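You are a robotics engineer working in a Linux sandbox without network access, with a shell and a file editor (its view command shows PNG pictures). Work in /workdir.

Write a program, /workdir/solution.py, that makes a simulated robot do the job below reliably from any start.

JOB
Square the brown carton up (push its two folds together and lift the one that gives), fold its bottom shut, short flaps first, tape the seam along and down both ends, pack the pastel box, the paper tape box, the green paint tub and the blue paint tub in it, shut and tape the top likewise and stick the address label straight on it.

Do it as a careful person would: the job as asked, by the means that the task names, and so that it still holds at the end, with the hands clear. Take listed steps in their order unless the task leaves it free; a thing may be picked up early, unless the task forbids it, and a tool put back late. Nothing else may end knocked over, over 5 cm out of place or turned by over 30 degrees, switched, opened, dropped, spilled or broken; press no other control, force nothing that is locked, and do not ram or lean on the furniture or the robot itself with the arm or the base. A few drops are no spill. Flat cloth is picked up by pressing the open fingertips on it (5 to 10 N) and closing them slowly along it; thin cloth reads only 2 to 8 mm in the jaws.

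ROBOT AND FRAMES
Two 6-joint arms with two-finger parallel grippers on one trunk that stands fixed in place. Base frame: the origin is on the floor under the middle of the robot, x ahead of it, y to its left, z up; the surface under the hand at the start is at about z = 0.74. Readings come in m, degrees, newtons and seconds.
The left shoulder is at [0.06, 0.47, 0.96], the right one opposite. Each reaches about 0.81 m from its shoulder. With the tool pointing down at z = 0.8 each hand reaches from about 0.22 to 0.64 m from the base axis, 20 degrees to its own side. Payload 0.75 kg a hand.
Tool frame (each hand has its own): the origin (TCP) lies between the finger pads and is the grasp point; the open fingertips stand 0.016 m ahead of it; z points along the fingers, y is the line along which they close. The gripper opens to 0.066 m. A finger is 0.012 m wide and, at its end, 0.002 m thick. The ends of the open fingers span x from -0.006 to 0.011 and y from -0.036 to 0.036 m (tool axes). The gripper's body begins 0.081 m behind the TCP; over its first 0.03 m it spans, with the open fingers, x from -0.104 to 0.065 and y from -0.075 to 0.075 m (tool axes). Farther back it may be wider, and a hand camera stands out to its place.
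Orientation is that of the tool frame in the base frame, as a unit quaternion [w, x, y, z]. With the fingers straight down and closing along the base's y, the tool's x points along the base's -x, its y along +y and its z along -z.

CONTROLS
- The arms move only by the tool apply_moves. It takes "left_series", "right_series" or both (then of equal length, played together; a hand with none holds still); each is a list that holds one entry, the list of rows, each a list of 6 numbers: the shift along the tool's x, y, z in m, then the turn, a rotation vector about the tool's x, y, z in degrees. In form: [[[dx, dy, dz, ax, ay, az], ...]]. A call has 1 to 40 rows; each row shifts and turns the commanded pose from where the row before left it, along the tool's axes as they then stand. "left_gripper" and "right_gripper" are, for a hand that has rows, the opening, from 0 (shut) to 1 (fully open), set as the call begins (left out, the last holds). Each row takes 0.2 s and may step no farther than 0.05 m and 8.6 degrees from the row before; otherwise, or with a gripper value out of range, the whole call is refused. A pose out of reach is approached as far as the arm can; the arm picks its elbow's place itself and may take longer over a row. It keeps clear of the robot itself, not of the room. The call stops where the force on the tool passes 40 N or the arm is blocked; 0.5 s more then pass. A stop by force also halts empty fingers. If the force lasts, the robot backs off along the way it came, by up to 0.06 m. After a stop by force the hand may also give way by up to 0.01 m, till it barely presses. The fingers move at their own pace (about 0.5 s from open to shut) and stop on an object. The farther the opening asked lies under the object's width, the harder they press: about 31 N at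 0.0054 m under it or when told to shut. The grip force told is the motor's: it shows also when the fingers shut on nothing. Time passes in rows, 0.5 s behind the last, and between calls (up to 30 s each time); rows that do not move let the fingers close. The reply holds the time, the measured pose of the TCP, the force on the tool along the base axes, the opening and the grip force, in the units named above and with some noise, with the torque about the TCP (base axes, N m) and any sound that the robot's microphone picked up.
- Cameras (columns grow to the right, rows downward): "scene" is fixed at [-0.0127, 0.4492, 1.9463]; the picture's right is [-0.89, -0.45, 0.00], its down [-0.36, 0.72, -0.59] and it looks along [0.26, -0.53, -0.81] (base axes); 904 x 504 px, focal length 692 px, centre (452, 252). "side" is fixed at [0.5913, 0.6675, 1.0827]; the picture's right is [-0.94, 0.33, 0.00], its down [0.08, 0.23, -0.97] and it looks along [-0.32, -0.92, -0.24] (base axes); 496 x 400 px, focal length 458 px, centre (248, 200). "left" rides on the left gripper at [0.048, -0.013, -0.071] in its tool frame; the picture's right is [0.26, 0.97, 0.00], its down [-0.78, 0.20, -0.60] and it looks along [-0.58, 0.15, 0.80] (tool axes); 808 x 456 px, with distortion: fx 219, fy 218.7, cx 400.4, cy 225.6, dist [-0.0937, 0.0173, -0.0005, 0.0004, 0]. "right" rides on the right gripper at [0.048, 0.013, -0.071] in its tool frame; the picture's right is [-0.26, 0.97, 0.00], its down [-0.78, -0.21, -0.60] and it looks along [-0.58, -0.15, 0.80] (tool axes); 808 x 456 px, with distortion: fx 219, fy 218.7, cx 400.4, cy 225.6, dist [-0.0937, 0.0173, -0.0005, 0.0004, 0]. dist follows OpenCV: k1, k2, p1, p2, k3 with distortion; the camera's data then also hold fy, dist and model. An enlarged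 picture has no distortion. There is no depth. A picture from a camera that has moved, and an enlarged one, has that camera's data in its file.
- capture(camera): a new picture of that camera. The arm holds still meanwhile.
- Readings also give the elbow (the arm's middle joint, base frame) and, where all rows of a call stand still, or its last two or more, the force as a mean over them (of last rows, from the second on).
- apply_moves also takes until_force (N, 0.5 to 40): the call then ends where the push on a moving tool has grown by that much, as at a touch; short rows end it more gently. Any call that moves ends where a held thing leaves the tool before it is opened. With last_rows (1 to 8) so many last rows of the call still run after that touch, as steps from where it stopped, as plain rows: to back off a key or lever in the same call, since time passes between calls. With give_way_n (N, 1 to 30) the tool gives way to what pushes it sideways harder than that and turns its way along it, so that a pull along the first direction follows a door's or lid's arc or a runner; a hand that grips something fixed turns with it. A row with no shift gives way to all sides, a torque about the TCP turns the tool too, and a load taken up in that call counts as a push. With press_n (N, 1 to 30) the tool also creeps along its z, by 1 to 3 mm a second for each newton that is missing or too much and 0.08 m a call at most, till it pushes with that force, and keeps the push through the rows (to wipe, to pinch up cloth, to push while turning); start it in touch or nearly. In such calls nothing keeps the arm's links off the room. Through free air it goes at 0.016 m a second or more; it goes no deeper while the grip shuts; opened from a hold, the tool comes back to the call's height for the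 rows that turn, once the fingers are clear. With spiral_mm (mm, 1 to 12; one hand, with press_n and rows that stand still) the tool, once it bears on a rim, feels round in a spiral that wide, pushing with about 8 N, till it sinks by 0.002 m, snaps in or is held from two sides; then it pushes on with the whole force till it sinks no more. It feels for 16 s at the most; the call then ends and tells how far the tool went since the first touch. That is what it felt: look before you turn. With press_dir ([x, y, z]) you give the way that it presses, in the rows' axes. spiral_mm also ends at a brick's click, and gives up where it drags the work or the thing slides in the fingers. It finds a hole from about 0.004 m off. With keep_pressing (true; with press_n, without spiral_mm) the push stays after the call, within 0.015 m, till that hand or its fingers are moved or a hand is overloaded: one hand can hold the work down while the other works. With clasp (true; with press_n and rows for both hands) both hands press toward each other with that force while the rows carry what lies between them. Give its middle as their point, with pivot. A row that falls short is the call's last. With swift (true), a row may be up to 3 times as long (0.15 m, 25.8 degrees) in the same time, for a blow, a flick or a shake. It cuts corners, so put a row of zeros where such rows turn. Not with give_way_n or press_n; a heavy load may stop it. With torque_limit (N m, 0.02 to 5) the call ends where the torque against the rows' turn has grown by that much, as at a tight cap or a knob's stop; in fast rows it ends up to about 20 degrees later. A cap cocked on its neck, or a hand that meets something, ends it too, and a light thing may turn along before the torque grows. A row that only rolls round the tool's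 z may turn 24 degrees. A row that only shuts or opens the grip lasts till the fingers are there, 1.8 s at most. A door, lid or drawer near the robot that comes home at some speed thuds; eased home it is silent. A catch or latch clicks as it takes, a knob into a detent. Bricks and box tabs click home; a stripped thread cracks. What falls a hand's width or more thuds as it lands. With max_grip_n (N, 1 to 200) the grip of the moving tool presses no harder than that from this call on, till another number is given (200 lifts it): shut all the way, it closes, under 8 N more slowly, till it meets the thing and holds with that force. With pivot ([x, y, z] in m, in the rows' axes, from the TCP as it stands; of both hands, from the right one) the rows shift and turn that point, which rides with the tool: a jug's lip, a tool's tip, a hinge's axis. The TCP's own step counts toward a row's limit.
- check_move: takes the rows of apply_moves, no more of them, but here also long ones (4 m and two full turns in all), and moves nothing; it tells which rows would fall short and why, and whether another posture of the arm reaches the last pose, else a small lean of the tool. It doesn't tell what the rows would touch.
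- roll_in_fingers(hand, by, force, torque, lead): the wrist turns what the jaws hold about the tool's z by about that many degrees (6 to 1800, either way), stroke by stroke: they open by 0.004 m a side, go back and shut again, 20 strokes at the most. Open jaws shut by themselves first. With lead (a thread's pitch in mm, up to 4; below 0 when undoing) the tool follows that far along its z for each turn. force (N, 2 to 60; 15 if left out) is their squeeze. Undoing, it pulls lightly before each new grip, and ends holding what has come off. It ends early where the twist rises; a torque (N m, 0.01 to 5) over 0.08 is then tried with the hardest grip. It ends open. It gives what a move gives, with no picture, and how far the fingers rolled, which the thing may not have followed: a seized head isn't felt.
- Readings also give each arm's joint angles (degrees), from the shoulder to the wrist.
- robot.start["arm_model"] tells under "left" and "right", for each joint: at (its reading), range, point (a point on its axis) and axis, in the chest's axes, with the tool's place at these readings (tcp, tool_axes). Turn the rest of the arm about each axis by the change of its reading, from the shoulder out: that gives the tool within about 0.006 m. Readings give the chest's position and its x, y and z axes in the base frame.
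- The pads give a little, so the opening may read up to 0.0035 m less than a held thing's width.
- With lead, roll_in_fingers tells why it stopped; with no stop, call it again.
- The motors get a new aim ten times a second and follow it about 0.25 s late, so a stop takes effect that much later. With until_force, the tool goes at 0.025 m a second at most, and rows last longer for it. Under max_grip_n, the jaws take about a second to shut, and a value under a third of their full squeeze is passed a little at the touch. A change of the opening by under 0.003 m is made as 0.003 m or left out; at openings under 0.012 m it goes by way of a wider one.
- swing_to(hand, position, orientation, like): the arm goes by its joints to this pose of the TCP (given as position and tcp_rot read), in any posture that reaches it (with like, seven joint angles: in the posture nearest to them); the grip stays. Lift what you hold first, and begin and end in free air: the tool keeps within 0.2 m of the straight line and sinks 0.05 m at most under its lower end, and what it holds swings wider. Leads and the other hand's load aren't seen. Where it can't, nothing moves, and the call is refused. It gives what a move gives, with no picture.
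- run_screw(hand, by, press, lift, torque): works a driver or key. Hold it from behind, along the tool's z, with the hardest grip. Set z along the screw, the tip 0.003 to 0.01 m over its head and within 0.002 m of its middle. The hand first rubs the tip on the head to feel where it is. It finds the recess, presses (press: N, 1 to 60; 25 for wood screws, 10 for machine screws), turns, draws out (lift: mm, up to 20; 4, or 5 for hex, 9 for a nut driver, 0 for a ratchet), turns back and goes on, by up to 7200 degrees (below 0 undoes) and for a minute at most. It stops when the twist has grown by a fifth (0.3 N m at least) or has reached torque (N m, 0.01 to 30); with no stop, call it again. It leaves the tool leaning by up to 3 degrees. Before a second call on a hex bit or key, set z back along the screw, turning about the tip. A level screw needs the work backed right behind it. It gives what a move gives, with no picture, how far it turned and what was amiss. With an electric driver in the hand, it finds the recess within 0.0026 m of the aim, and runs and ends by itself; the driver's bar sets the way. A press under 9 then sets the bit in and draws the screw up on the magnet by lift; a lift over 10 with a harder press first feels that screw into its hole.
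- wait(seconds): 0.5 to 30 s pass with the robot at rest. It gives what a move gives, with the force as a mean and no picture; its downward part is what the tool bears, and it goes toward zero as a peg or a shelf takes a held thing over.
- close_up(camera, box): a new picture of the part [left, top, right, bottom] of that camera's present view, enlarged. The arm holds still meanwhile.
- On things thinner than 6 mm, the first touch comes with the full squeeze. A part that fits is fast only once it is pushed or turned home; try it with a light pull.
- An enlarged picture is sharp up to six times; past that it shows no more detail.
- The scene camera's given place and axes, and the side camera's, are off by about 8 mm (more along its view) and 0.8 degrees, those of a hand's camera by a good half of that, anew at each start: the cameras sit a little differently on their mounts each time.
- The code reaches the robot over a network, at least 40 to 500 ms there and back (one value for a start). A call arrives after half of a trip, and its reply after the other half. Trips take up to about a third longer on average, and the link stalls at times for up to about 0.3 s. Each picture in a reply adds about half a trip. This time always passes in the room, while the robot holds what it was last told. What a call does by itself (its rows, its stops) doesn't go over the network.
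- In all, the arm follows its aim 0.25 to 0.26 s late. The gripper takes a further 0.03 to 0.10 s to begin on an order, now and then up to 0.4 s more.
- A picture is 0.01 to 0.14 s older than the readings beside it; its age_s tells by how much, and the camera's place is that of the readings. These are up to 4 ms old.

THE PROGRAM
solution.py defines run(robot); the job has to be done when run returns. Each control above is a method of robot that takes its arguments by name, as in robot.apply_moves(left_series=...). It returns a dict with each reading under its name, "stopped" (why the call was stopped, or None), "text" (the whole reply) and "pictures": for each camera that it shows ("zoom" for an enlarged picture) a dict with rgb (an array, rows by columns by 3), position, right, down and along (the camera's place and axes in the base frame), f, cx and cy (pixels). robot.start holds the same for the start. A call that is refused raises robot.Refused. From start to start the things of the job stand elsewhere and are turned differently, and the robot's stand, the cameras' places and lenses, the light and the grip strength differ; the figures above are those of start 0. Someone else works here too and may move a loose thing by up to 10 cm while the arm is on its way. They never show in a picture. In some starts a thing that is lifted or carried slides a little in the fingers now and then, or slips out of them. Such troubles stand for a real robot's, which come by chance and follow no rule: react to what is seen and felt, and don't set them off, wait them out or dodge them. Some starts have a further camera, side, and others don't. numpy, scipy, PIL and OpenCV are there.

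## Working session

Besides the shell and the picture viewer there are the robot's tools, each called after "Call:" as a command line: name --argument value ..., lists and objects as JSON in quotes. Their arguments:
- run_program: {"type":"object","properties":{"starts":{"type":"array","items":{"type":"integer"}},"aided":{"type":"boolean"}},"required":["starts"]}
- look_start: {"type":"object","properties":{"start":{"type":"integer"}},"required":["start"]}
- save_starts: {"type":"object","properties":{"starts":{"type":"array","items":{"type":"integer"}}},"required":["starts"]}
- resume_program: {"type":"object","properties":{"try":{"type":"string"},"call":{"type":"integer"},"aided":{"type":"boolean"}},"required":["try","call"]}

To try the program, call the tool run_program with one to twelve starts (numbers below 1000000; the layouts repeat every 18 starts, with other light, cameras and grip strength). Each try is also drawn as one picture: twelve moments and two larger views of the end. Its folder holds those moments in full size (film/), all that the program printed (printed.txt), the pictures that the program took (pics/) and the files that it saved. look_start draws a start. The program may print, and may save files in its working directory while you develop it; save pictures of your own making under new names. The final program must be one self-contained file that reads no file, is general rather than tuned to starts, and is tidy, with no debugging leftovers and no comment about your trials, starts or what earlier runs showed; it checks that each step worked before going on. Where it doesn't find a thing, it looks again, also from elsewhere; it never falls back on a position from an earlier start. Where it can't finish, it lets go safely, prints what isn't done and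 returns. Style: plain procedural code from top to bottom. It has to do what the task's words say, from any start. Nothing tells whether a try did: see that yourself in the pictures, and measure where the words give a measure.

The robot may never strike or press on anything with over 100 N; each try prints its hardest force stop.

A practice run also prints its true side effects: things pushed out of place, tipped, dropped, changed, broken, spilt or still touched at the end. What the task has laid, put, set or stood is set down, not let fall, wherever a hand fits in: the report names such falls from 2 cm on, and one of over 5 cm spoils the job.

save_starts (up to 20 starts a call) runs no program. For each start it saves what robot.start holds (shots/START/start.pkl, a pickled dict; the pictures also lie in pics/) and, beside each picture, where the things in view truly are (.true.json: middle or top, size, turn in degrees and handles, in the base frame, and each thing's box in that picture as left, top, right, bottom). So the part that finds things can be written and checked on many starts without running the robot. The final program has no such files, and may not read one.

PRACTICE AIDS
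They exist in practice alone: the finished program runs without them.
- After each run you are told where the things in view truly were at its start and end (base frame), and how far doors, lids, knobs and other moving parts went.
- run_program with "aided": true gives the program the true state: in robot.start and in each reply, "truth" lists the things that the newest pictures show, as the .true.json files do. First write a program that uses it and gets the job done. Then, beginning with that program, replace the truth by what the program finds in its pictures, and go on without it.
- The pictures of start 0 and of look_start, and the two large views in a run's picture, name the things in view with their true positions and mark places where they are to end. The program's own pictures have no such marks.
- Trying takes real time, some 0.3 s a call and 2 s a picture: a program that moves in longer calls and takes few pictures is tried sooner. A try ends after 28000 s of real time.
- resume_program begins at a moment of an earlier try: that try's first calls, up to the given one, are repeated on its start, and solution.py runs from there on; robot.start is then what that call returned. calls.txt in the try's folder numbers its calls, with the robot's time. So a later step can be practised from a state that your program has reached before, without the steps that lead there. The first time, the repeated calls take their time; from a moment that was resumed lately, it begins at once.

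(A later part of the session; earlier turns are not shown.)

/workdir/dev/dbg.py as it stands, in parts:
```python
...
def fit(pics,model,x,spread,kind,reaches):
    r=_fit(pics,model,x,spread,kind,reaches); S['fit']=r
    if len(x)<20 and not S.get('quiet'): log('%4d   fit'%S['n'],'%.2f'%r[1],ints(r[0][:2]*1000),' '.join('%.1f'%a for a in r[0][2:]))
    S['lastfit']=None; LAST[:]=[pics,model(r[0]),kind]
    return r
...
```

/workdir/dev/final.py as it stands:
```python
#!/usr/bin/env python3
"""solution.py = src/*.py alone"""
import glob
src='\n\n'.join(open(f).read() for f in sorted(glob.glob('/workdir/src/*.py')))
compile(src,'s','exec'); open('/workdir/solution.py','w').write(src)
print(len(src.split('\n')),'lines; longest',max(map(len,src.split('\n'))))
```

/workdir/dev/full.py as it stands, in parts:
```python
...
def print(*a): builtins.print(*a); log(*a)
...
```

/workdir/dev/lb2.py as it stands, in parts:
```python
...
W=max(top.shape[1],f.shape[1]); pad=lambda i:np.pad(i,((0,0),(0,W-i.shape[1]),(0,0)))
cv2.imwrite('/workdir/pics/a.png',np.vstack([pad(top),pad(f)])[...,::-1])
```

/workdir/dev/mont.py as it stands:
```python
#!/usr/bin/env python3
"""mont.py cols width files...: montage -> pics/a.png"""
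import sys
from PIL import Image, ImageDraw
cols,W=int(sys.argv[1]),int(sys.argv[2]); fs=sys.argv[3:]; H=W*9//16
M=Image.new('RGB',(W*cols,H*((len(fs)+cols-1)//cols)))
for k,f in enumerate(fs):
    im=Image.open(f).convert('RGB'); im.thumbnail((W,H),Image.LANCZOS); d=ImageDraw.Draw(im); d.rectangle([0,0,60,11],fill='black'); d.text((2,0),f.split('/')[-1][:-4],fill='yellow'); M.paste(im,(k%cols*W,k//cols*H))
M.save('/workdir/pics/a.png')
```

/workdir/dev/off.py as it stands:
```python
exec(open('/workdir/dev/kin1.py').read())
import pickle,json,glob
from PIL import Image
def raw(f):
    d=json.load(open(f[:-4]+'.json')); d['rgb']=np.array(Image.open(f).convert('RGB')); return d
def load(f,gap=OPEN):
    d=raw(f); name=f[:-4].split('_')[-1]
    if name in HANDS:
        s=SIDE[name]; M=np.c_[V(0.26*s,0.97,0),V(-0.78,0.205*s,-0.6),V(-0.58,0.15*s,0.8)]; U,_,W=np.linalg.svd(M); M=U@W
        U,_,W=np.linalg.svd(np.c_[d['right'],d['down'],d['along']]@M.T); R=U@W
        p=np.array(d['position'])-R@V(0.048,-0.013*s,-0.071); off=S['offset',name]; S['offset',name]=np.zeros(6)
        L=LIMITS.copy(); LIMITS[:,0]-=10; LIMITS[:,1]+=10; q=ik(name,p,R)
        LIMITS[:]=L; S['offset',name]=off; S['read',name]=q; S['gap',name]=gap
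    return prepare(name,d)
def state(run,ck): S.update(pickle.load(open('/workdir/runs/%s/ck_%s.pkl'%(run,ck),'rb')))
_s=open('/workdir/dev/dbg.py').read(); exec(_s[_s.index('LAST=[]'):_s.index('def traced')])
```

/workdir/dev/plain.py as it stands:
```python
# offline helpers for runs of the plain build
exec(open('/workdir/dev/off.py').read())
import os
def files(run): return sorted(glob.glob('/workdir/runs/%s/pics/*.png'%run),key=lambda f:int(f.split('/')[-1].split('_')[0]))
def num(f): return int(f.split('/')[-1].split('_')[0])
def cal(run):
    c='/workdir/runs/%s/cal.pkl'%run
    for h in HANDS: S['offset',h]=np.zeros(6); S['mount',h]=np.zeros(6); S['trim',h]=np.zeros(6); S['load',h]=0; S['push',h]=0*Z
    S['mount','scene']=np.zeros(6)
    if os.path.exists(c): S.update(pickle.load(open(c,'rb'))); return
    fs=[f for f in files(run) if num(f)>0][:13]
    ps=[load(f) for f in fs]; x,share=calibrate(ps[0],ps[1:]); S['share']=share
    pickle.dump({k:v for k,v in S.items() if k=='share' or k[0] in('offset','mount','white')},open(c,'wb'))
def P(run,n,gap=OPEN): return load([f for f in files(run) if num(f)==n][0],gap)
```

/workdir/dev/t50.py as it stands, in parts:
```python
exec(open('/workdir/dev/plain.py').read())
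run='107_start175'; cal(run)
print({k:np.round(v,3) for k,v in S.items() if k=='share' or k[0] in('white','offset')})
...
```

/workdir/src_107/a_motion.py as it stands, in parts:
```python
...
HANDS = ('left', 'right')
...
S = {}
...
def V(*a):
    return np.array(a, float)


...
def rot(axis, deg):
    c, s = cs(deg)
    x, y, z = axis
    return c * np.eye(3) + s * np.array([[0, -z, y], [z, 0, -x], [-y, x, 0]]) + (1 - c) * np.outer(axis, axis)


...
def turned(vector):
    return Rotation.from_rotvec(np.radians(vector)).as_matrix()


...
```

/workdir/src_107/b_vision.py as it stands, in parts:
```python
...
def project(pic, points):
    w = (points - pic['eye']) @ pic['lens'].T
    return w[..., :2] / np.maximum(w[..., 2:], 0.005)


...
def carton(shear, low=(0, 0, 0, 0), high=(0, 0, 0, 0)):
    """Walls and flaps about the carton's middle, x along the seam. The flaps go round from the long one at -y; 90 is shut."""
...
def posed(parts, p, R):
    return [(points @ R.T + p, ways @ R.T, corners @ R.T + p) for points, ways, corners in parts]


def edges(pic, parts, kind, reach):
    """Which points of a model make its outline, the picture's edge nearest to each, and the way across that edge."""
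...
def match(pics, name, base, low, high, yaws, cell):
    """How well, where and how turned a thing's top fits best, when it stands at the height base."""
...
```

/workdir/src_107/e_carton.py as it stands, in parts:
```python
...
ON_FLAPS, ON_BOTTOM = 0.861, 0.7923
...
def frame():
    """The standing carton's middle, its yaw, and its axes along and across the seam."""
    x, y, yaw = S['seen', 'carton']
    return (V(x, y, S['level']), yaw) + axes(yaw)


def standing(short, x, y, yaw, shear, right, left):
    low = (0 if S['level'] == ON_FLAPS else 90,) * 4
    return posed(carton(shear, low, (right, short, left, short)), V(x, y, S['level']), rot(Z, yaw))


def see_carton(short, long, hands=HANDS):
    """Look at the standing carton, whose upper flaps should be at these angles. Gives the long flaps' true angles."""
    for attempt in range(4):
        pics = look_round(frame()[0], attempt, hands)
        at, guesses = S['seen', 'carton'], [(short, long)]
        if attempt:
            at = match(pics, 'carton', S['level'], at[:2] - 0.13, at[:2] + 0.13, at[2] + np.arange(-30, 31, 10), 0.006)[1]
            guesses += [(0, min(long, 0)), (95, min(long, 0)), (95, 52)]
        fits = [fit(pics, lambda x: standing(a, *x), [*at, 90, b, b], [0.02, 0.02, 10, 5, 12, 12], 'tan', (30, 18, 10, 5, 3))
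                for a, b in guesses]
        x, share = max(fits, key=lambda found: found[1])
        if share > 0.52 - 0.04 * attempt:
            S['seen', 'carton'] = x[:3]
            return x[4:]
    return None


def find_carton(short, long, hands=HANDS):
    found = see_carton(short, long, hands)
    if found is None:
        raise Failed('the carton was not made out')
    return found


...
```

```bash
cd /workdir; sed -n 45,100p dev/dbg.py; cat > dev/t51.py <<'E'
exec(open('/workdir/dev/plain.py').read())
run='107_start175'; cal(run)
S['level']=ON_FLAPS; S['seen','carton']=V(0.316,-0.12,-17)
rows=[]
for ns in [(378,379,380),(453,454,455),(644,645,646)]:
    pics=[P(run,n) for n in ns]
    x,share=fit(pics,lambda x: standing(95,*x),[*S['seen','carton'],90,90,90],[0.02,0.02,10,5,12,12],'tan',(30,18,10,5,3))
    parts=standing(95,*x); pts=np.vstack([p[0] for p in parts]); row=[]
    for pic in pics:
        which,at,out,n=edges(pic,parts,'tan',3)
        uv=project(pic,pts); c=(uv.min(0)+uv.max(0))/2; r=110; K=3
        x0,y0=int(c[0]-r),int(c[1]-r)
        M=np.float32([[K,0,-K*x0+1],[0,K,-K*y0+1]])
        im=cv2.warpAffine(np.uint8(np.clip(pic['rgb'],0,255)),M,(2*r*K,2*r*K),flags=cv2.INTER_CUBIC)
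        miss=((uv[which]-at)*out).sum(1)
        for w,a,m in zip(which,at,miss):
            cv2.circle(im,tuple(np.int32((uv[w]-(x0,y0))*K+1)),2,(0,255,0) if abs(m)<1.5 else (255,0,0),-1)
        cv2.putText(im,'%d/%d/%d'%((abs(miss)<1.5).sum(),len(which),n),(5,25),0,0.8,(255,0,255),2)
        row.append(im)
    rows.append(np.hstack(row))
Image.fromarray(np.vstack(rows)).resize((1500,1500)).save('/workdir/pics/a.png')
E
python3 dev/t51.py
```

```text
    T=S['truth']; g=lambda n:V(*T['brown carton'+n]['centre']) if 'brown carton'+n in T else None
    yaw=T['brown carton']['yaw'] if 'brown carton' in T else S.get('boxyaw',0); S['boxyaw']=yaw
    l,r,f,b=g(' left wall'),g(' right wall'),g(''),g(' back wall')
    if l is not None and r is not None: return (l+r)/2,heading(r-l)
    if f is not None and b is not None: return (f+b)/2,yaw
    return None,yaw
def tell(tag=''):
    if not S.get('truth'): return
    c,yaw=true_box(); T=S['truth']; o=[]
    for e,m in (('bottom','B'),('top','T')):
        o.append(m+' '+' '.join('%s%s'%(s[0],'?' if now(s+' '+e+' flap') is None else '%d'%round(now(s+' '+e+' flap'))) for s in ('left','right','front','back')))
    log('       B',tag,'?' if c is None else ints(c*1000),'yaw %.0f'%yaw,'tilt',T.get('brown carton',{}).get('tilt'),'lw %.1f'%true_shear(),'|',' | '.join(o))
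def tell_of(*keys):
    for n,t in S.get('truth',{}).items():
        if any(k in n for k in keys) and 'centre' in t: log('       T',n,ints(V(*t['centre'])*1000),'yaw',t.get('yaw'),'tilt',t.get('tilt'),t.get('foot_top_z'))
TRUE={'tape gun':'blue tape gun','fallen gun':'blue tape gun','flat carton':'brown carton'}
_match=match
def match(pics,name,base,low,high,yaws,cell):
    r=_match(pics,name,base,low,high,yaws,cell); t=S.get('truth',{}).get(TRUE.get(name,name))
    if (cell<0.002 or high[0]-low[0]>0.3 and 'gun' not in name) and not (name=='fallen gun' and r[0]<0.33) and not (S.get('mute') and r[0]>1.5*TOPS[name][4] and name!='tape gun'):
        log('%4d   match'%S['n'],name,'%.2f'%r[0],ints(r[1]*V(1000,1000,1)),'' if not t else 'err '+ints(np.r_[1000*(r[1][:2]-t['centre'][:2]),wrap(r[1][2]-t['yaw'],180)*(len(yaws)>1)]))
    return r
_fit=fit
def fit(pics,model,x,spread,kind,reaches):
    r=_fit(pics,model,x,spread,kind,reaches); S['fit']=r
    if len(x)<20 and not S.get('quiet'): log('%4d   fit'%S['n'],'%.2f'%r[1],ints(r[0][:2]*1000),' '.join('%.1f'%a for a in r[0][2:]))
    S['lastfit']=None; LAST[:]=[pics,model(r[0]),kind]
    return r
LAST=[]
def overlay(tag):
    pics,parts,kind=LAST; ims=[]
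    for p in pics[:4]:
        im=np.clip(p['rgb'],0,255).astype(np.uint8).copy(); im[p['free']==0]//=2
        pts=project(p,np.vstack([k[0] for k in parts])); w,at,out,n=edges(p,parts,kind,3)
        lo,hi=np.clip(pts.min(0)-20,0,im.shape[1::-1]).astype(int),np.clip(pts.max(0)+20,0,im.shape[1::-1]).astype(int)
        if (hi-lo).min()<10: continue
        k=min(400/(hi-lo)[0],290/(hi-lo)[1]); im=cv2.resize(im[lo[1]:hi[1],lo[0]:hi[0]],None,fx=k,fy=k)
        for a in (pts-lo+0.5)*k: cv2.circle(im,(int(a[0]),int(a[1])),0,(0,0,255),-1)
        for a in (at-lo+0.5)*k: cv2.circle(im,(int(a[0]),int(a[1])),1,(255,0,0),-1)
        ims.append(np.pad(im[:290,:400],((0,290-min(290,im.shape[0])),(0,400-min(400,im.shape[1])),(0,0))))
    if ims: cv2.imwrite('fit_%04d_%s.png'%(S['n'],tag),np.hstack(ims)[...,::-1])
def traced(*names):
    for n in names:
        def make(n,f):
            def g(*a,**k):
                r=f(*a,**k); log('%4d'%S['n'],n,*[x if isinstance(x,str) else np.round(x,3).tolist() for x in a if not isinstance(x,(dict,list,tuple))],'->',r if not isinstance(r,(tuple,np.ndarray)) else [x if isinstance(x,str) else np.round(x,3).tolist() for x in r]); return r
            return g
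        globals()[n]=make(n,globals()[n])
def guarded(f):
    def run(robot):
        import traceback
        try: f(robot)
        except Exception: log(traceback.format_exc()[-600:])
        log('END call',S.get('n'),'t %d'%S.get('t',0))
    return run
def inhand():
```

View /workdir/pics/a.png

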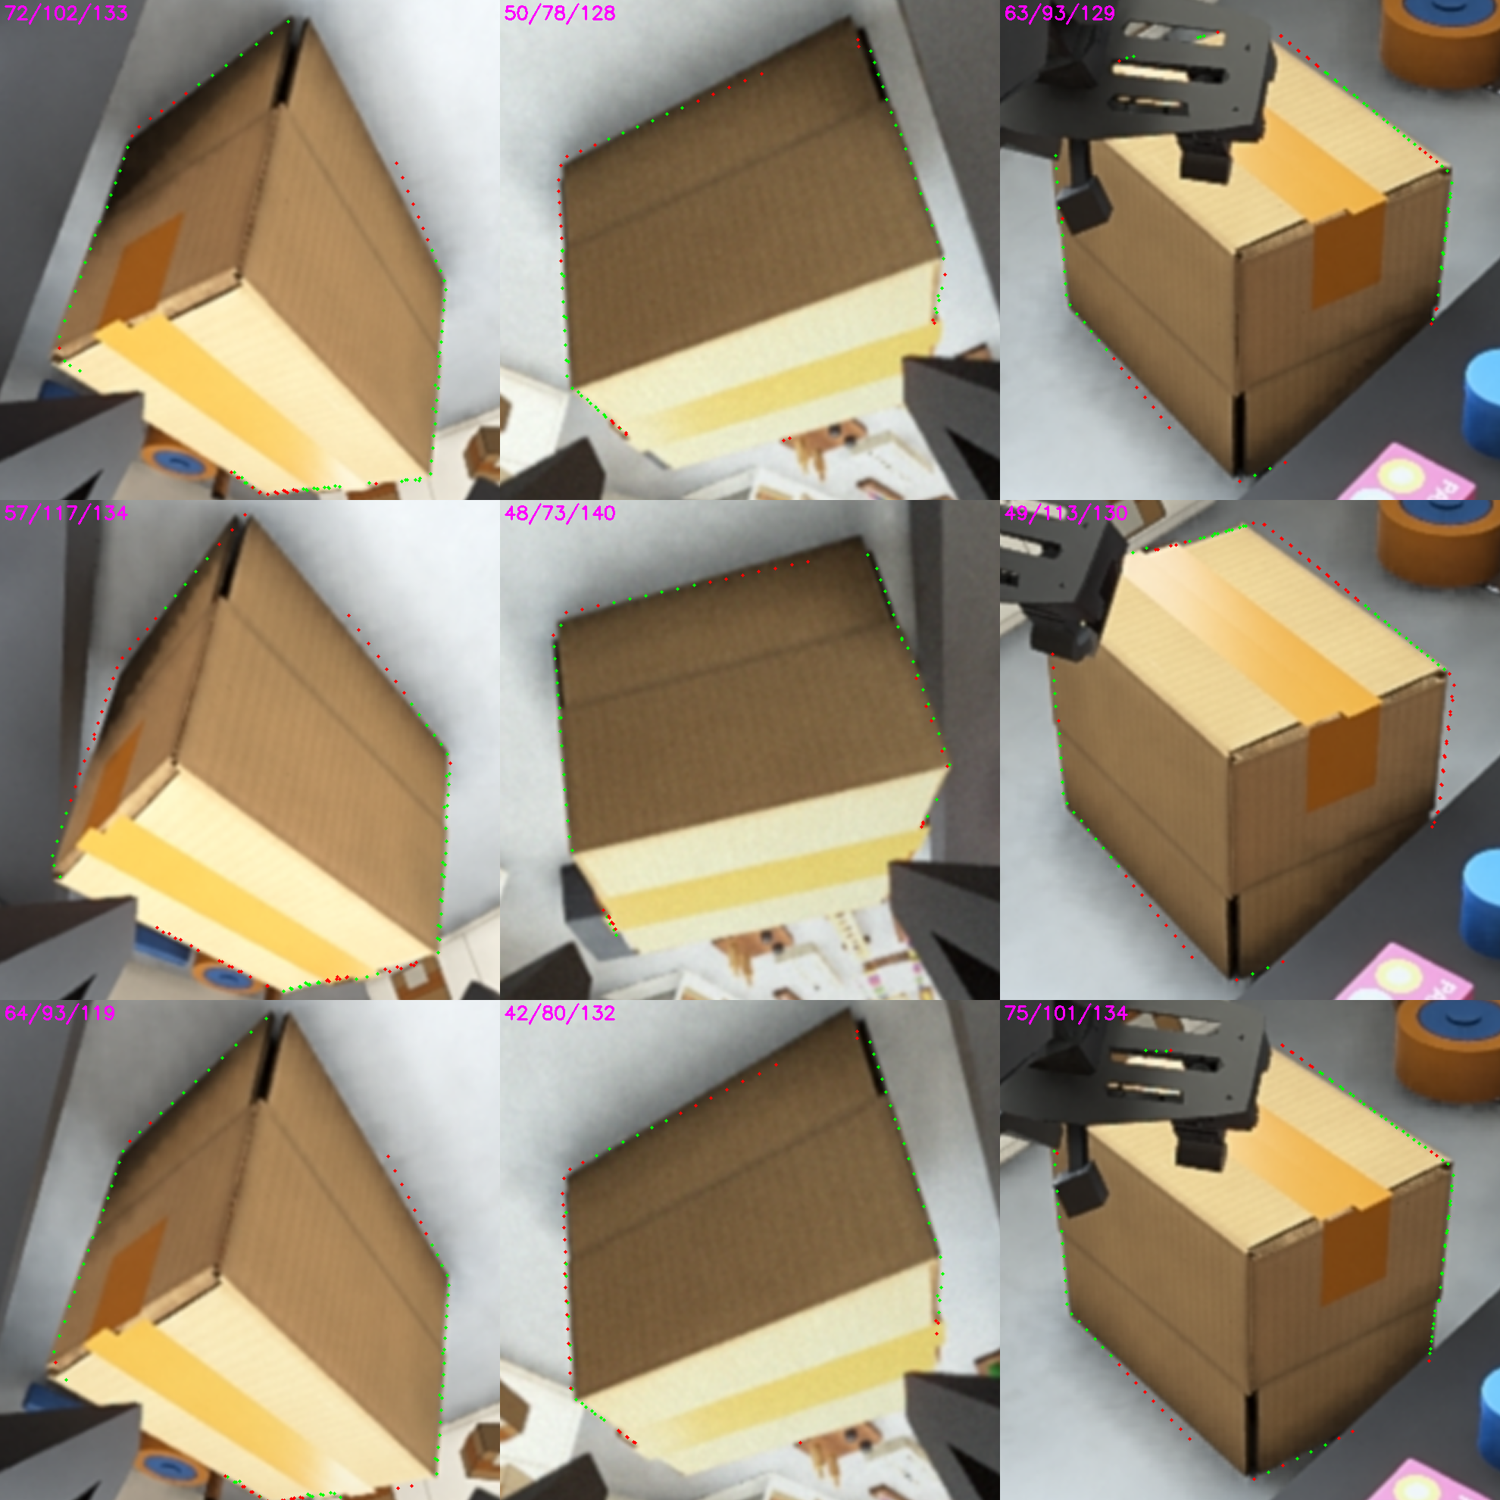

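```bash
cd /workdir; cat > dev/t52.py <<'E'
exec(open('/workdir/dev/plain.py').read())
run='107_start175'; cal(run)
S['level']=ON_FLAPS; S['seen','carton']=V(0.316,-0.12,-17)
def lean(short,x,y,yaw,shear,right,left,a,b,dz):
    return posed(carton(shear,(0,)*4,(right,short,left,short)),V(x,y,S['level']+dz),rot(Z,yaw)@turned(V(a,b,0)))
for ns,a,b in [((268,269,270),95,0),((280,281,282),95,0),((298,299,300),95,52),((378,379,380),95,90),((383,384,385),95,90),((388,389,390),95,90),((453,454,455),95,90),((644,645,646),95,90),((657,658,659),95,90)]:
    pics=[P(run,n) for n in ns]
    x,share=fit(pics,lambda x: standing(a,*x),[*S['seen','carton'],90,b,b],[0.02,0.02,10,5,12,12],'tan',(30,18,10,5,3))
    x2,share2=fit(pics,lambda x: lean(a,*x),[*S['seen','carton'],90,b,b,0,0,0],[0.02,0.02,10,5,12,12,2,2,0.003],'tan',(30,18,10,5,3))
    print(ns,np.round(x*[1000,1000,1,1,1,1]).astype(int),'%.2f'%share,'|',np.round(x2*[1000,1000,1,1,1,1,1,1,1000],1),'%.2f'%share2)
E
python3 dev/t52.py
python3 - <<'E'
import glob
for d in sorted(glob.glob('/workdir/runs/107_*')+glob.glob('/workdir/runs/104_*')):
    fs=sorted([(int(f.split('/')[-1].split('_')[0]),f.split('_')[-1][:-4]) for f in glob.glob(d+'/pics/*.png')])
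    s=set(fs); tr=[n for n,c in fs if c=='left' and (n+1,'right') in s and (n+2,'scene') in s]
    print(d[-12:],len(tr),' '.join(('*' if i and n-tr[i-1]<=5 else '')+str(n) for i,n in enumerate(tr)))
E
```

```text
(268, 269, 270) [ 305 -123   -9  100    4    5] 0.29 | [ 310.4 -126.4   -8.7   99.4   30.5   -1.9   -2.   -10.3   -1.7] 0.40
(280, 281, 282) [ 316 -121  -16   88    6   -2] 0.66 | [ 316.1 -118.7  -16.1   88.2    5.7    4.    -1.9   -0.4    1.7] 0.66
(298, 299, 300) [ 317 -116  -20   89   53   54] 0.61 | [ 316.4 -116.3  -18.4   88.7   52.3   54.4   -2.4   -1.2   -0.4] 0.56
(378, 379, 380) [ 318 -117  -20   89   91   98] 0.46 | [ 319.4 -115.3  -17.    87.    94.9   69.5   -4.9    0.2   -0.8] 0.49
(383, 384, 385) [ 317 -121  -17   88  104   88] 0.48 | [ 318.1 -114.   -16.7   88.1  100.3   88.4   -5.2   -0.5    0.7] 0.57
(388, 389, 390) [ 314 -119  -16   88   91   86] 0.43 | [ 317.1 -117.5  -18.1   87.6   82.9   89.2   -2.6    0.1   -2.5] 0.49
(453, 454, 455) [ 317 -117  -20   87   91   90] 0.40 | [ 321.  -115.6  -18.5   84.    82.2   90.8   -4.9    1.8   -3. ] 0.46
(644, 645, 646) [ 333 -123  -17   90   95   86] 0.49 | [ 333.5 -122.6  -14.7   88.6   96.    82.5   -3.1   -0.3   -0.9] 0.51
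(657, 658, 659) [ 333 -123  -16   90   91   92] 0.56 | [ 333.  -122.5  -14.5   88.6   95.5   86.9   -3.1   -0.7   -0.7] 0.60
104_start162 15 158 176 208 231 257 268 283 361 371 393 410 492 527 544 630
104_start163 20 154 174 195 *200 215 233 *238 269 289 315 328 343 413 421 443 463 546 577 593 668
104_start164 15 155 172 201 222 247 262 278 363 371 392 409 496 524 541 620
104_start165 17 154 173 191 207 239 261 290 304 320 397 405 426 445 532 561 578 667
104_start166 20 188 205 231 *236 255 281 *286 306 339 360 389 401 416 497 505 526 543 631 674 798
104_start167 15 154 174 206 227 254 266 281 364 372 393 411 503 538 553 637
104_start168 15 162 180 212 232 256 267 281 356 364 386 403 487 513 530 607
104_start169 22 192 213 238 *243 259 279 *284 303 *308 339 361 389 401 416 487 495 517 534 617 640 657 734
104_start170 19 234 *239 *244 261 *266 297 *302 *307 *312 332 361 374 *379 394 *399 488 *493 552 *557
104_start171 14 179 229 253 280 291 308 398 406 427 447 536 567 583 667
104_start172 7 159 176 208 229 256 268 284
104_start173 17 186 205 223 240 271 293 316 328 346 440 486 507 526 610 634 651 742
107_start174 19 166 183 199 225 *230 247 274 294 321 333 348 434 442 462 479 567 594 607 691
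107_start175 25 164 181 213 236 268 280 298 378 *383 *388 448 *453 *458 *463 560 *565 644 *649 657 682 700 790 818 834 913
107_start176 21 168 185 211 *216 233 257 *262 279 310 331 363 375 392 489 497 519 535 622 653 666 748
107_start177 18 153 171 186 205 223 251 272 300 312 327 402 410 432 449 530 559 574 648
107_start178 15 196 214 245 266 292 303 319 400 408 431 451 540 568 584 672
107_start179 18 217 233 256 *261 278 308 328 354 365 382 466 474 494 513 607 638 654 770
107_start180 21 166 183 208 *213 233 *238 259 *264 281 308 329 367 379 397 476 484 506 628 659 675 755
107_start181 24 159 175 194 211 232 *237 256 276 *281 301 *306 324 354 375 397 408 423 505 524 543 631 655 671 747
107_start182 14 159 176 208 229 261 276 293 368 376 397 414 530 545 615
107_start183 16 163 182 200 232 253 282 294 309 397 405 426 446 531 556 572 654
107_start184 15 161 179 210 232 266 281 298 379 387 407 425 507 535 550 626
107_start188 15 156 173 203 224 249 261 278 365 373 393 411 499 536 552 628
```

```bash
cd /workdir; cp solution.py dev/solution_107.py; cat > solution.py <<'E'
def run(robot):
    print(robot.start['text'][:1500])
    for c in ('scene', 'left', 'right'):
        robot.capture(camera=c)
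E
```

```text
(no output)
```

Call:
resume_program --try "107_start175" --call 614

```text
start 175: the program ran to its end; ended at 1508 s after 3 calls; force stops 1, the hardest at 76 N; side effects: kit paint green is still touched; kit paint blue is still touched; kit pastels is still touched; kit tapes is still touched; picture: runs/108_start175/film.png
truly, at the start (base frame, m): brown carton middle [0.323, -0.182, 0.742], turned -77.0 degrees; pastel box middle [0.363, 0.009, 0.75], turned 17.0 degrees; brown carton inside top [0.28, -0.192, 0.813], turned -77.0 degrees; paper tape box middle [0.458, 0.198, 0.755], turned 148.0 degrees; green paint tub middle [0.315, 0.113, 0.76], turned 87.0 degrees; blue paint tub middle [0.24, 0.151, 0.76], turned 20.0 degrees; address label middle [0.488, 0.072, 0.815], turned -109.0 degrees; label feeder middle [0.524, 0.06, 0.777], turned -109.0 degrees; pillar knob middle [0.422, 0.3, 0.765], turned -90.0 degrees; green brush pen cap middle [0.217, 0.29, 0.768], turned -90.0 degrees; brown carton left wall middle [0.316, -0.153, 0.748], turned to 2.0 degrees (shut 90.0, open 0.0); brown carton left top flap middle [0.396, -0.134, 0.748], turned to 0.0 degrees (shut 90.0, open 0.0); brown carton back wall middle [0.355, -0.318, 0.751], turned to 178.0 degrees (shut 90.0, open 0.0); brown carton front top flap middle [0.407, -0.162, 0.742], turned to 0.0 degrees (shut 90.0, open 0.0); brown carton back top flap middle [0.439, -0.298, 0.751], turned to 0.0 degrees (shut 90.0, open 0.0); pillar middle [0.482, 0.3, 0.78], turned -90.0 degrees
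truly, at the end (base frame, m): brown carton middle [0.312, -0.196, 0.861], turned -13.0 degrees; pastel box middle [0.019, 0.04, 0.843], turned 90.0 degrees; brown carton inside top [0.328, -0.126, 0.906], turned -13.0 degrees; paper tape box middle [0.1, 0.034, 0.848], turned 91.0 degrees; green paint tub middle [0.018, -0.076, 0.853], turned 49.0 degrees; blue paint tub middle [0.099, -0.074, 0.853], turned -25.0 degrees; address label middle [0.488, 0.072, 0.815], turned -109.0 degrees; brown carton back wall middle [0.351, -0.058, 0.861], turned to 92.7 degrees (shut 90.0, open 0.0); brown carton back top flap middle [0.351, -0.058, 0.775], turned to 0.5 degrees (shut 90.0, open 0.0); brown carton front top flap middle [0.312, -0.196, 0.775], turned to -0.0 degrees (shut 90.0, open 0.0); brown carton front bottom flap middle [0.32, -0.162, 0.912], turned to 90.4 degrees (shut 90.0, open 0.0); brown carton back bottom flap middle [0.343, -0.093, 0.912], turned to 90.5 degrees (shut 90.0, open 0.0); brown carton left bottom flap middle [0.266, -0.113, 0.904], turned to 96.6 degrees (shut 90.0, open 0.0); brown carton right wall middle [0.431, -0.15, 0.861], turned to 87.3 degrees (shut 90.0, open 0.0); brown carton left wall middle [0.232, -0.104, 0.861], turned to 87.3 degrees (shut 90.0, open 0.0); brown carton left top flap middle [0.232, -0.104, 0.779], turned to -0.0 degrees (shut 90.0, open 0.0)
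truly, parts that move: brown carton left wall turns from 90 (shut) to 0 (open) degrees: 2 at the start, 2 to 133.4 on the way, 87.3 at the end; brown carton left top flap turns from 90 (shut) to 0 (open) degrees: 0 at the start, 0 to 0 on the way, -0 at the end; brown carton back wall turns from 90 (shut) to 0 (open) degrees: 178 at the start, 46.6 to 178 on the way, 92.7 at the end; brown carton front top flap turns from 90 (shut) to 0 (open) degrees: 0 at the start, -3.3 to 0.6 on the way, -0 at the end; brown carton back top flap turns from 90 (shut) to 0 (open) degrees: 0 at the start, -0.1 to 4.2 on the way, 0.5 at the end; brown carton left bottom flap turns from 90 (shut) to 0 (open) degrees: 0 at the start, 0 to 163.9 on the way, 96.6 at the end; brown carton back bottom flap turns from 90 (shut) to 0 (open) degrees: 0 at the start, 0 to 90.5 on the way, 90.5 at the end; brown carton front bottom flap turns from 90 (shut) to 0 (open) degrees: 0 at the start, -0.1 to 90.5 on the way, 90.4 at the end
time_s: 1507.5
left_position: [0.3518, -0.0273, 0.8396]
left_tcp_rot: [0.616, 0.549, -0.499, 0.266]
left_wrist_force: [1.3, -2.4, 0.7]
left_wrist_torque: [0.54, -0.1, 0.26]
left_finger_gap: 0.0655
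left_gripper_force: 0.0
left_joint angles: [41.0, 53.9, 0.0, 85.8, 103.5, 71.4, 63.5]
left_elbow: [0.2699, 0.2881, 1.088]
right_position: [0.3053, -0.2161, 0.8434]
right_tcp_rot: [-0.514, 0.658, 0.365, 0.412]
right_wrist_force: [3.5, 1.9, 2.6]
right_wrist_torque: [-0.38, 0.07, -0.09]
right_finger_gap: 0.0658
right_gripper_force: 0.1
right_joint angles: [15.5, 35.5, 0.0, 145.0, 115.3, 82.6, 21.8]
right_elbow: [0.2741, -0.4109, 1.1701]
left joints allow a turn about the tool's z of: [230.0, -110.0]
right joints allow a turn about the tool's z of: [30.0, -190.0]
chest position: [-0.0001, -0.0, 0.96]
chest axes: [[1.0, 0.0, 0.0], [0.0, 1.0, 0.0], [0.0, 0.0, 1.0]]
stops so far: 1, the hardest at 76 N
stopped in row 6 (left hand): the force on the tool passed its limit at 76 N (the readings are from after the stop); the commanded pose is now the measured one
```

```bash
cd /workdir; cp dev/solution_107.py solution.py; ls runs/108_start175/pics runs/108_start175/film; rm -f pics/a.png; python3 dev/mont.py 2 904 $(ls runs/108_start175/pics/*.png | tail -3) $(ls runs/108_start175/film/*.png | tail -1)
```

```text
runs/108_start175/film:
00_0s.png
01_56s.png
02_98s.png
03_164s.png
04_232s.png
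05_385s.png
06_536s.png
07_775s.png
08_909s.png
09_1130s.png
10_1330s.png
11_1508s.png

runs/108_start175/pics:
677_scene.json
677_scene.png
678_left.json
678_left.png
679_right.json
679_right.png
```

View /workdir/pics/a.png

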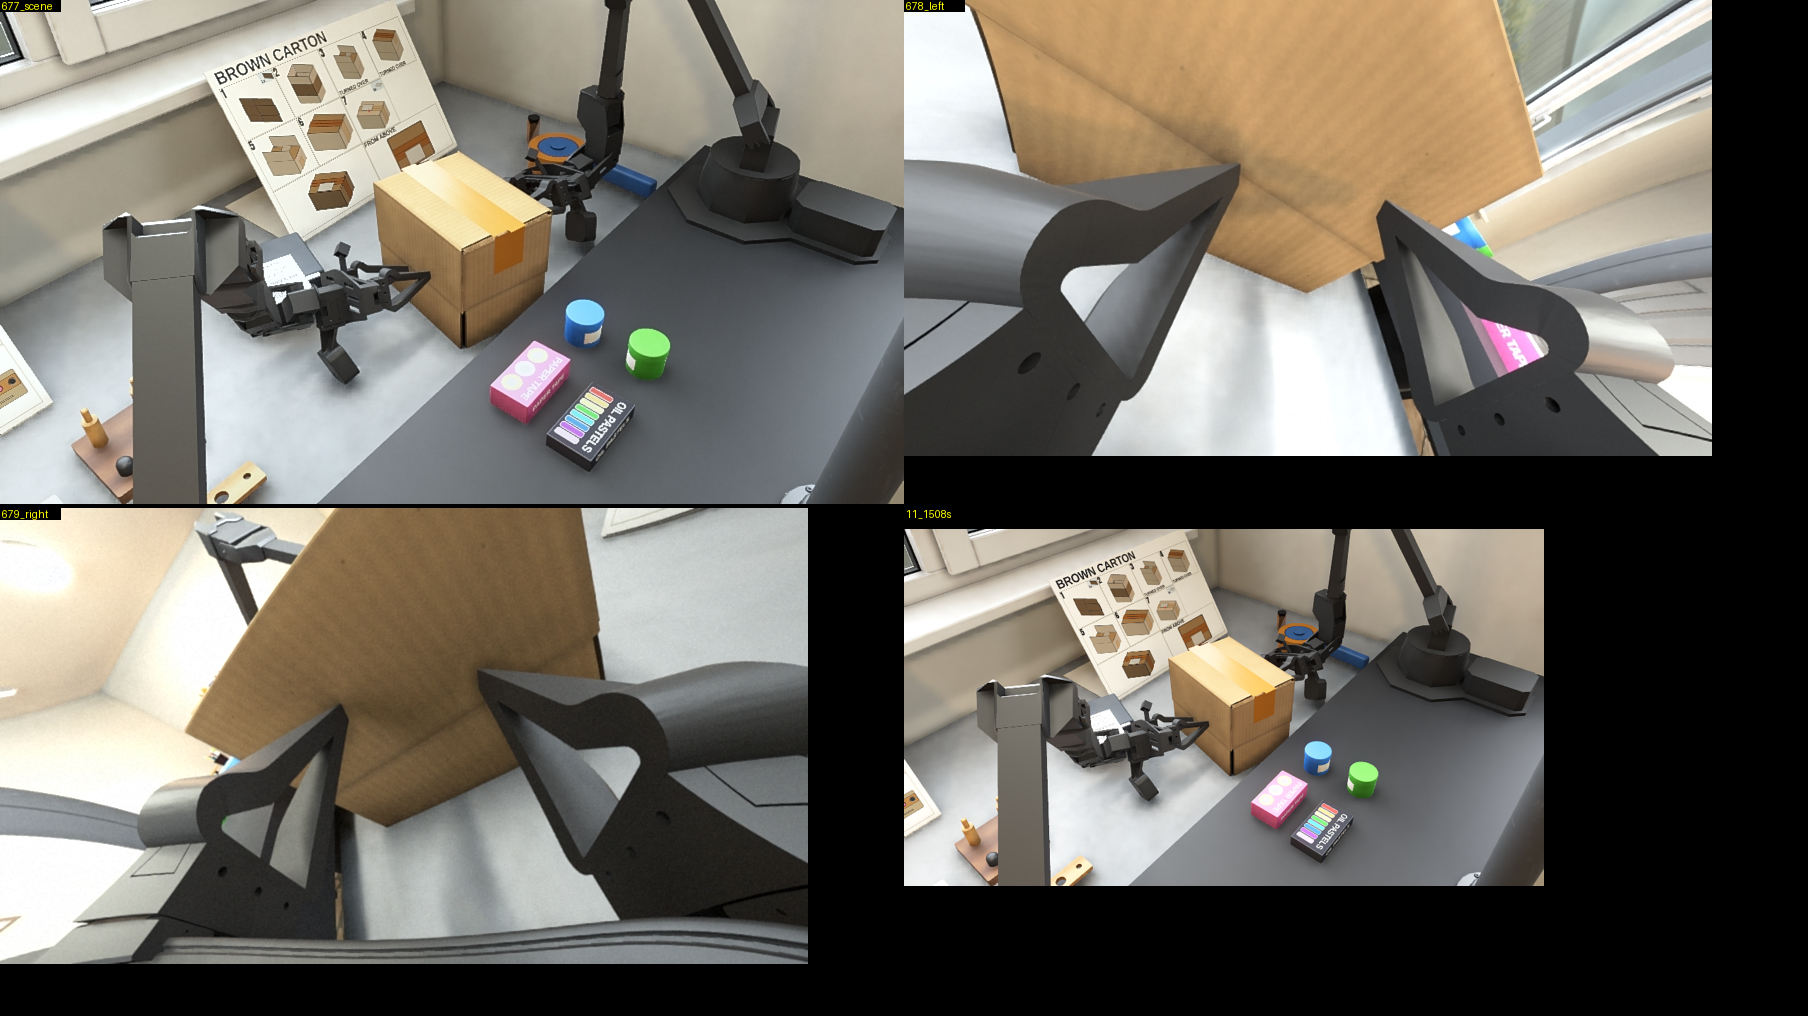

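```bash
cd /workdir; grep -n "def look_round" -A14 src/*.py; grep -n "def look_at" -A22 src/*.py; grep -n "look_round\|see_carton" src/*.py
```

```text
src/d_square.py:7:def look_round(middle, attempt, hands=HANDS):
src/d_square.py-8-    """Pictures of the carton from both sides and from the scene camera."""
src/d_square.py-9-    for h in hands:
src/d_square.py-10-        rise(h, middle[2] + 0.16)
src/d_square.py-11-    views = {h: aim(-(65 + 12 * attempt) * SIDE[h], 38) for h in hands}
src/d_square.py-12-    for h, R in views.items():
src/d_square.py-13-        swing(h, drawn_in(h, middle - R @ V(-0.05, 0, 0.27 + 0.01 * attempt), R), grip=OPEN)
src/d_square.py-14-    return [picture(name) for name in hands + ('scene',)]
src/d_square.py-15-
src/d_square.py-16-
src/d_square.py-17-def find_lying(shears):
src/d_square.py-18-    """The middle of the wall that the carton lies on, its yaw and how far the carton stands open."""
src/d_square.py-19-    for attempt in range(4):
src/d_square.py-20-        at = S['seen', 'flat carton']
src/d_square.py-21-        pics = look_round(V(*at[:2], TABLE + 0.05) + 0.04 * axes(at[2])[0], attempt)
src/c_goods.py:68:def look_at(h, point, distance, yaw, pitch, roll=0):
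src/c_goods.py-69-    R = aim(yaw, pitch, roll)
src/c_goods.py-70-    swing(h, drawn_in(h, point - distance * R[:, 2], R))
src/c_goods.py-71-    return picture(h)
src/c_goods.py-72-
src/c_goods.py-73-
src/c_goods.py-74-def get_ready():
src/c_goods.py-75-    """Calibrate arms and cameras on the flat carton."""
src/c_goods.py-76-    for attempt in range(3):
src/c_goods.py-77-        rest(*HANDS)
src/c_goods.py-78-        scene, pics = picture('scene'), []
src/c_goods.py-79-        for h, views in VIEWS.items():
src/c_goods.py-80-            for view in views:
src/c_goods.py-81-                swing(h, (V(*view[:3]), aim(*view[3:])))
src/c_goods.py-82-                pics.append(picture(h))
src/c_goods.py-83-            rest(h)
src/c_goods.py-84-        S['seen', 'flat carton'], share = calibrate(scene, pics)
src/c_goods.py-85-        wait(0.5)
src/c_goods.py-86-        relax(*HANDS)
src/c_goods.py-87-        if share > 0.8 - 0.1 * attempt:
src/c_goods.py-88-            return
src/c_goods.py-89-    raise Failed('the flat carton was not made out')
src/c_goods.py-90-
src/d_square.py:7:def look_round(middle, attempt, hands=HANDS):
src/d_square.py:21:        pics = look_round(V(*at[:2], TABLE + 0.05) + 0.04 * axes(at[2])[0], attempt)
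src/e_carton.py:21:def see_carton(short, long, hands=HANDS):
src/e_carton.py:24:        pics = look_round(frame()[0], attempt, hands)
src/e_carton.py:39:    found = see_carton(short, long, hands)
src/e_carton.py:81:        if see_carton(0, 0) is not None:
src/e_carton.py:190:        if see_carton(0, 0) is not None:
```

```bash
cd /workdir; python3 - <<'E'
f='src/e_carton.py'; s=open(f).read()
def sub(a,b):
    global s
    assert s.count(a)==1,a
    s=s.replace(a,b)
sub("def see_carton(short, long, hands=HANDS):","def see_carton(short, long, hands=HANDS, looks=4):")
sub('''Gives the long flaps' true angles."""
    for attempt in range(4):
        pics = look_round(frame()[0], attempt, hands)
''','''Gives the long flaps' true angles.

    Other angles are believed only where they fit clearly better."""
    for attempt in range(looks):
        pics = look_round(frame()[0], attempt % 4, hands)
''')
sub('''        x, share = max(fits, key=lambda found: found[1])
        if share > 0.52 - 0.04 * attempt:
            S['seen', 'carton'] = x[:3]
''','''        shares = [share for _, share in fits]
        if max(shares) > 0.52 - 0.04 * attempt:
            x = fits[0 if shares[0] > max(shares) - 0.06 else np.argmax(shares)][0]
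            S['seen', 'carton'] = x[:3]
''')
sub("found = see_carton(short, long, hands)","found = see_carton(short, long, hands, 6)")
open(f,'w').write(s)
E
cat > dev/t53.py <<'E'
exec(open('/workdir/dev/plain.py').read())
run='107_start175'; cal(run); S['level']=ON_FLAPS
_f=fit
def fit(*a):
    r=_f(*a); print('      ',np.round(r[0]*[1000,1000,1,1,1,1]).astype(int),'%.2f'%r[1]); return r
for seq in [(378,383,388),(448,453,458,463),(560,565),(644,649)]:
    S['seen','carton']=V(0.316,-0.12,-17)
    def look_round(m,a,h):
        n=seq[min(a,len(seq)-1)]; print('   look',n); return [P(run,n+k) for k in range(3)]
    print(seq,find_carton(95,90).round(),S['seen','carton'].round(3))
E
timeout 200 python3 dev/t53.py; python3 dev/final.py; diff solution.py dev/solution_107.py
```

```text
   look 378
       [ 318 -117  -20   89   91   98] 0.46
   look 383
       [ 312 -117  -15   90   85   82] 0.53
       [ 318 -135   26   84    7    4] 0.24
       [ 317 -141   29   84    1   -6] 0.30
       [ 311 -116  -14   91   67   71] 0.47
(378, 383, 388) [85. 82.] [  0.312  -0.117 -14.832]
   look 448
       [ 317 -114  -21   90   99   89] 0.49
   look 453
       [ 317 -137   29   84   88   79] 0.25
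       [ 317 -134   27   84    6   56] 0.24
       [ 317 -134   27   84   67  -40] 0.26
       [ 312 -111  -17   92   85   82] 0.38
   look 458
       [ 314 -117  -17   88   92   87] 0.39
       [ 315 -120  -18   87  -39   48] 0.39
       [ 308 -139   29   73   51   -9] 0.25
       [ 314 -117  -17   88   84   87] 0.39
   look 463
       [ 314 -118  -16   88  103   89] 0.45
       [ 321 -122  -16   93  -25   39] 0.37
       [ 314 -120  -17   88  -11   26] 0.43
       [ 320 -120  -15   93   73   90] 0.48
(448, 453, 458, 463) [103.  89.] [  0.314  -0.118 -16.433]
   look 560
       [ 333 -124  -16   90  103   97] 0.49
   look 565
       [ 347 -129  -14   74   93   92] 0.49
       [ 339 -128  -22   83  -16   17] 0.28
       [ 330 -149  -53   97   -7    5] 0.21
       [ 333 -124  -17   90   83   85] 0.53
(560, 565) [93. 92.] [  0.347  -0.129 -13.722]
   look 644
       [ 333 -123  -17   90   95   86] 0.49
   look 649
       [ 331 -125  -14   89   91   86] 0.48
       [ 333 -124  -17   90  -10   20] 0.35
       [ 328 -120  -13   92   63  -14] 0.49
       [ 333 -124  -16   90   87   86] 0.48
(644, 649) [91. 86.] [  0.331  -0.125 -13.624]
1833 lines; longest 135
1131,1136c1131,1134
< def see_carton(short, long, hands=HANDS, looks=4):
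<     """Look at the standing carton, whose upper flaps should be at these angles. Gives the long flaps' true angles.
< 
<     Other angles are believed only where they fit clearly better."""
<     for attempt in range(looks):
<         pics = look_round(frame()[0], attempt % 4, hands)
---
> def see_carton(short, long, hands=HANDS):
>     """Look at the standing carton, whose upper flaps should be at these angles. Gives the long flaps' true angles."""
>     for attempt in range(4):
>         pics = look_round(frame()[0], attempt, hands)
1143,1145c1141,1142
<         shares = [share for _, share in fits]
<         if max(shares) > 0.52 - 0.04 * attempt:
<             x = fits[0 if shares[0] > max(shares) - 0.06 else np.argmax(shares)][0]
---
>         x, share = max(fits, key=lambda found: found[1])
>         if share > 0.52 - 0.04 * attempt:
1152c1149
<     found = see_carton(short, long, hands, 6)
---
>     found = see_carton(short, long, hands)
```

```bash
cd /workdir; python3 - <<'E'
f='src/e_carton.py'; s=open(f).read()
a=s.index("        at, guesses = S['seen', 'carton'], [(short, long)]"); b=s.index("            return x[4:]")
s=s[:a]+'''        at = S['seen', 'carton']
        guesses = [(at, short, long)]
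        if attempt:
            at = match(pics, 'carton', S['level'], at[:2] - 0.13, at[:2] + 0.13, at[2] + np.arange(-30, 31, 10), 0.006)[1]
            guesses += [(at, short, long), (at, 0, min(long, 0)), (at, 95, min(long, 0)), (at, 95, 52)]
        fits = [fit(pics, lambda x: standing(a, *x), [*at, 90, b, b], [0.02, 0.02, 10, 5, 12, 12], 'tan', (30, 18, 10, 5, 3))
                for at, a, b in guesses]
        x, share = max(fits, key=lambda found: found[1] + 0.06 * (np.abs(found[0][4:] - long) < 25).all())
        if share > 0.52 - 0.04 * attempt:
            S['seen', 'carton'] = x[:3]
'''+s[b:]
open(f,'w').write(s)
E
sed -n 18,48p src/e_carton.py; timeout 200 python3 dev/t53.py | grep -v "^       \["; python3 dev/final.py; python3 -c "
import ast;ast.parse(open('/workdir/solution.py').read())"; mkdir -p src_109; cp src/*.py src_109/; cp solution.py dev/solution_109.py
```

```text
    return posed(carton(shear, low, (right, short, left, short)), V(x, y, S['level']), rot(Z, yaw))


def see_carton(short, long, hands=HANDS, looks=4):
    """Look at the standing carton, whose upper flaps should be at these angles. Gives the long flaps' true angles.

    Other angles are believed only where they fit clearly better."""
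    for attempt in range(looks):
        pics = look_round(frame()[0], attempt % 4, hands)
        at = S['seen', 'carton']
        guesses = [(at, short, long)]
        if attempt:
            at = match(pics, 'carton', S['level'], at[:2] - 0.13, at[:2] + 0.13, at[2] + np.arange(-30, 31, 10), 0.006)[1]
            guesses += [(at, short, long), (at, 0, min(long, 0)), (at, 95, min(long, 0)), (at, 95, 52)]
        fits = [fit(pics, lambda x: standing(a, *x), [*at, 90, b, b], [0.02, 0.02, 10, 5, 12, 12], 'tan', (30, 18, 10, 5, 3))
                for at, a, b in guesses]
        x, share = max(fits, key=lambda found: found[1] + 0.06 * (np.abs(found[0][4:] - long) < 25).all())
        if share > 0.52 - 0.04 * attempt:
            S['seen', 'carton'] = x[:3]
            return x[4:]
    return None


def find_carton(short, long, hands=HANDS):
    found = see_carton(short, long, hands, 6)
    if found is None:
        raise Failed('the carton was not made out')
    return found


def clasp(pose, start, end, lift):
   look 378
   look 383
(378, 383, 388) [85. 82.] [  0.312  -0.117 -14.832]
   look 448
   look 453
   look 458
   look 463
(448, 453, 458, 463) [73. 90.] [  0.32   -0.12  -15.426]
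   look 560
   look 565
(560, 565) [83. 85.] [  0.333  -0.124 -16.516]
   look 644
   look 649
(644, 649) [92. 87.] [  0.333  -0.124 -16.152]
1833 lines; longest 135
```

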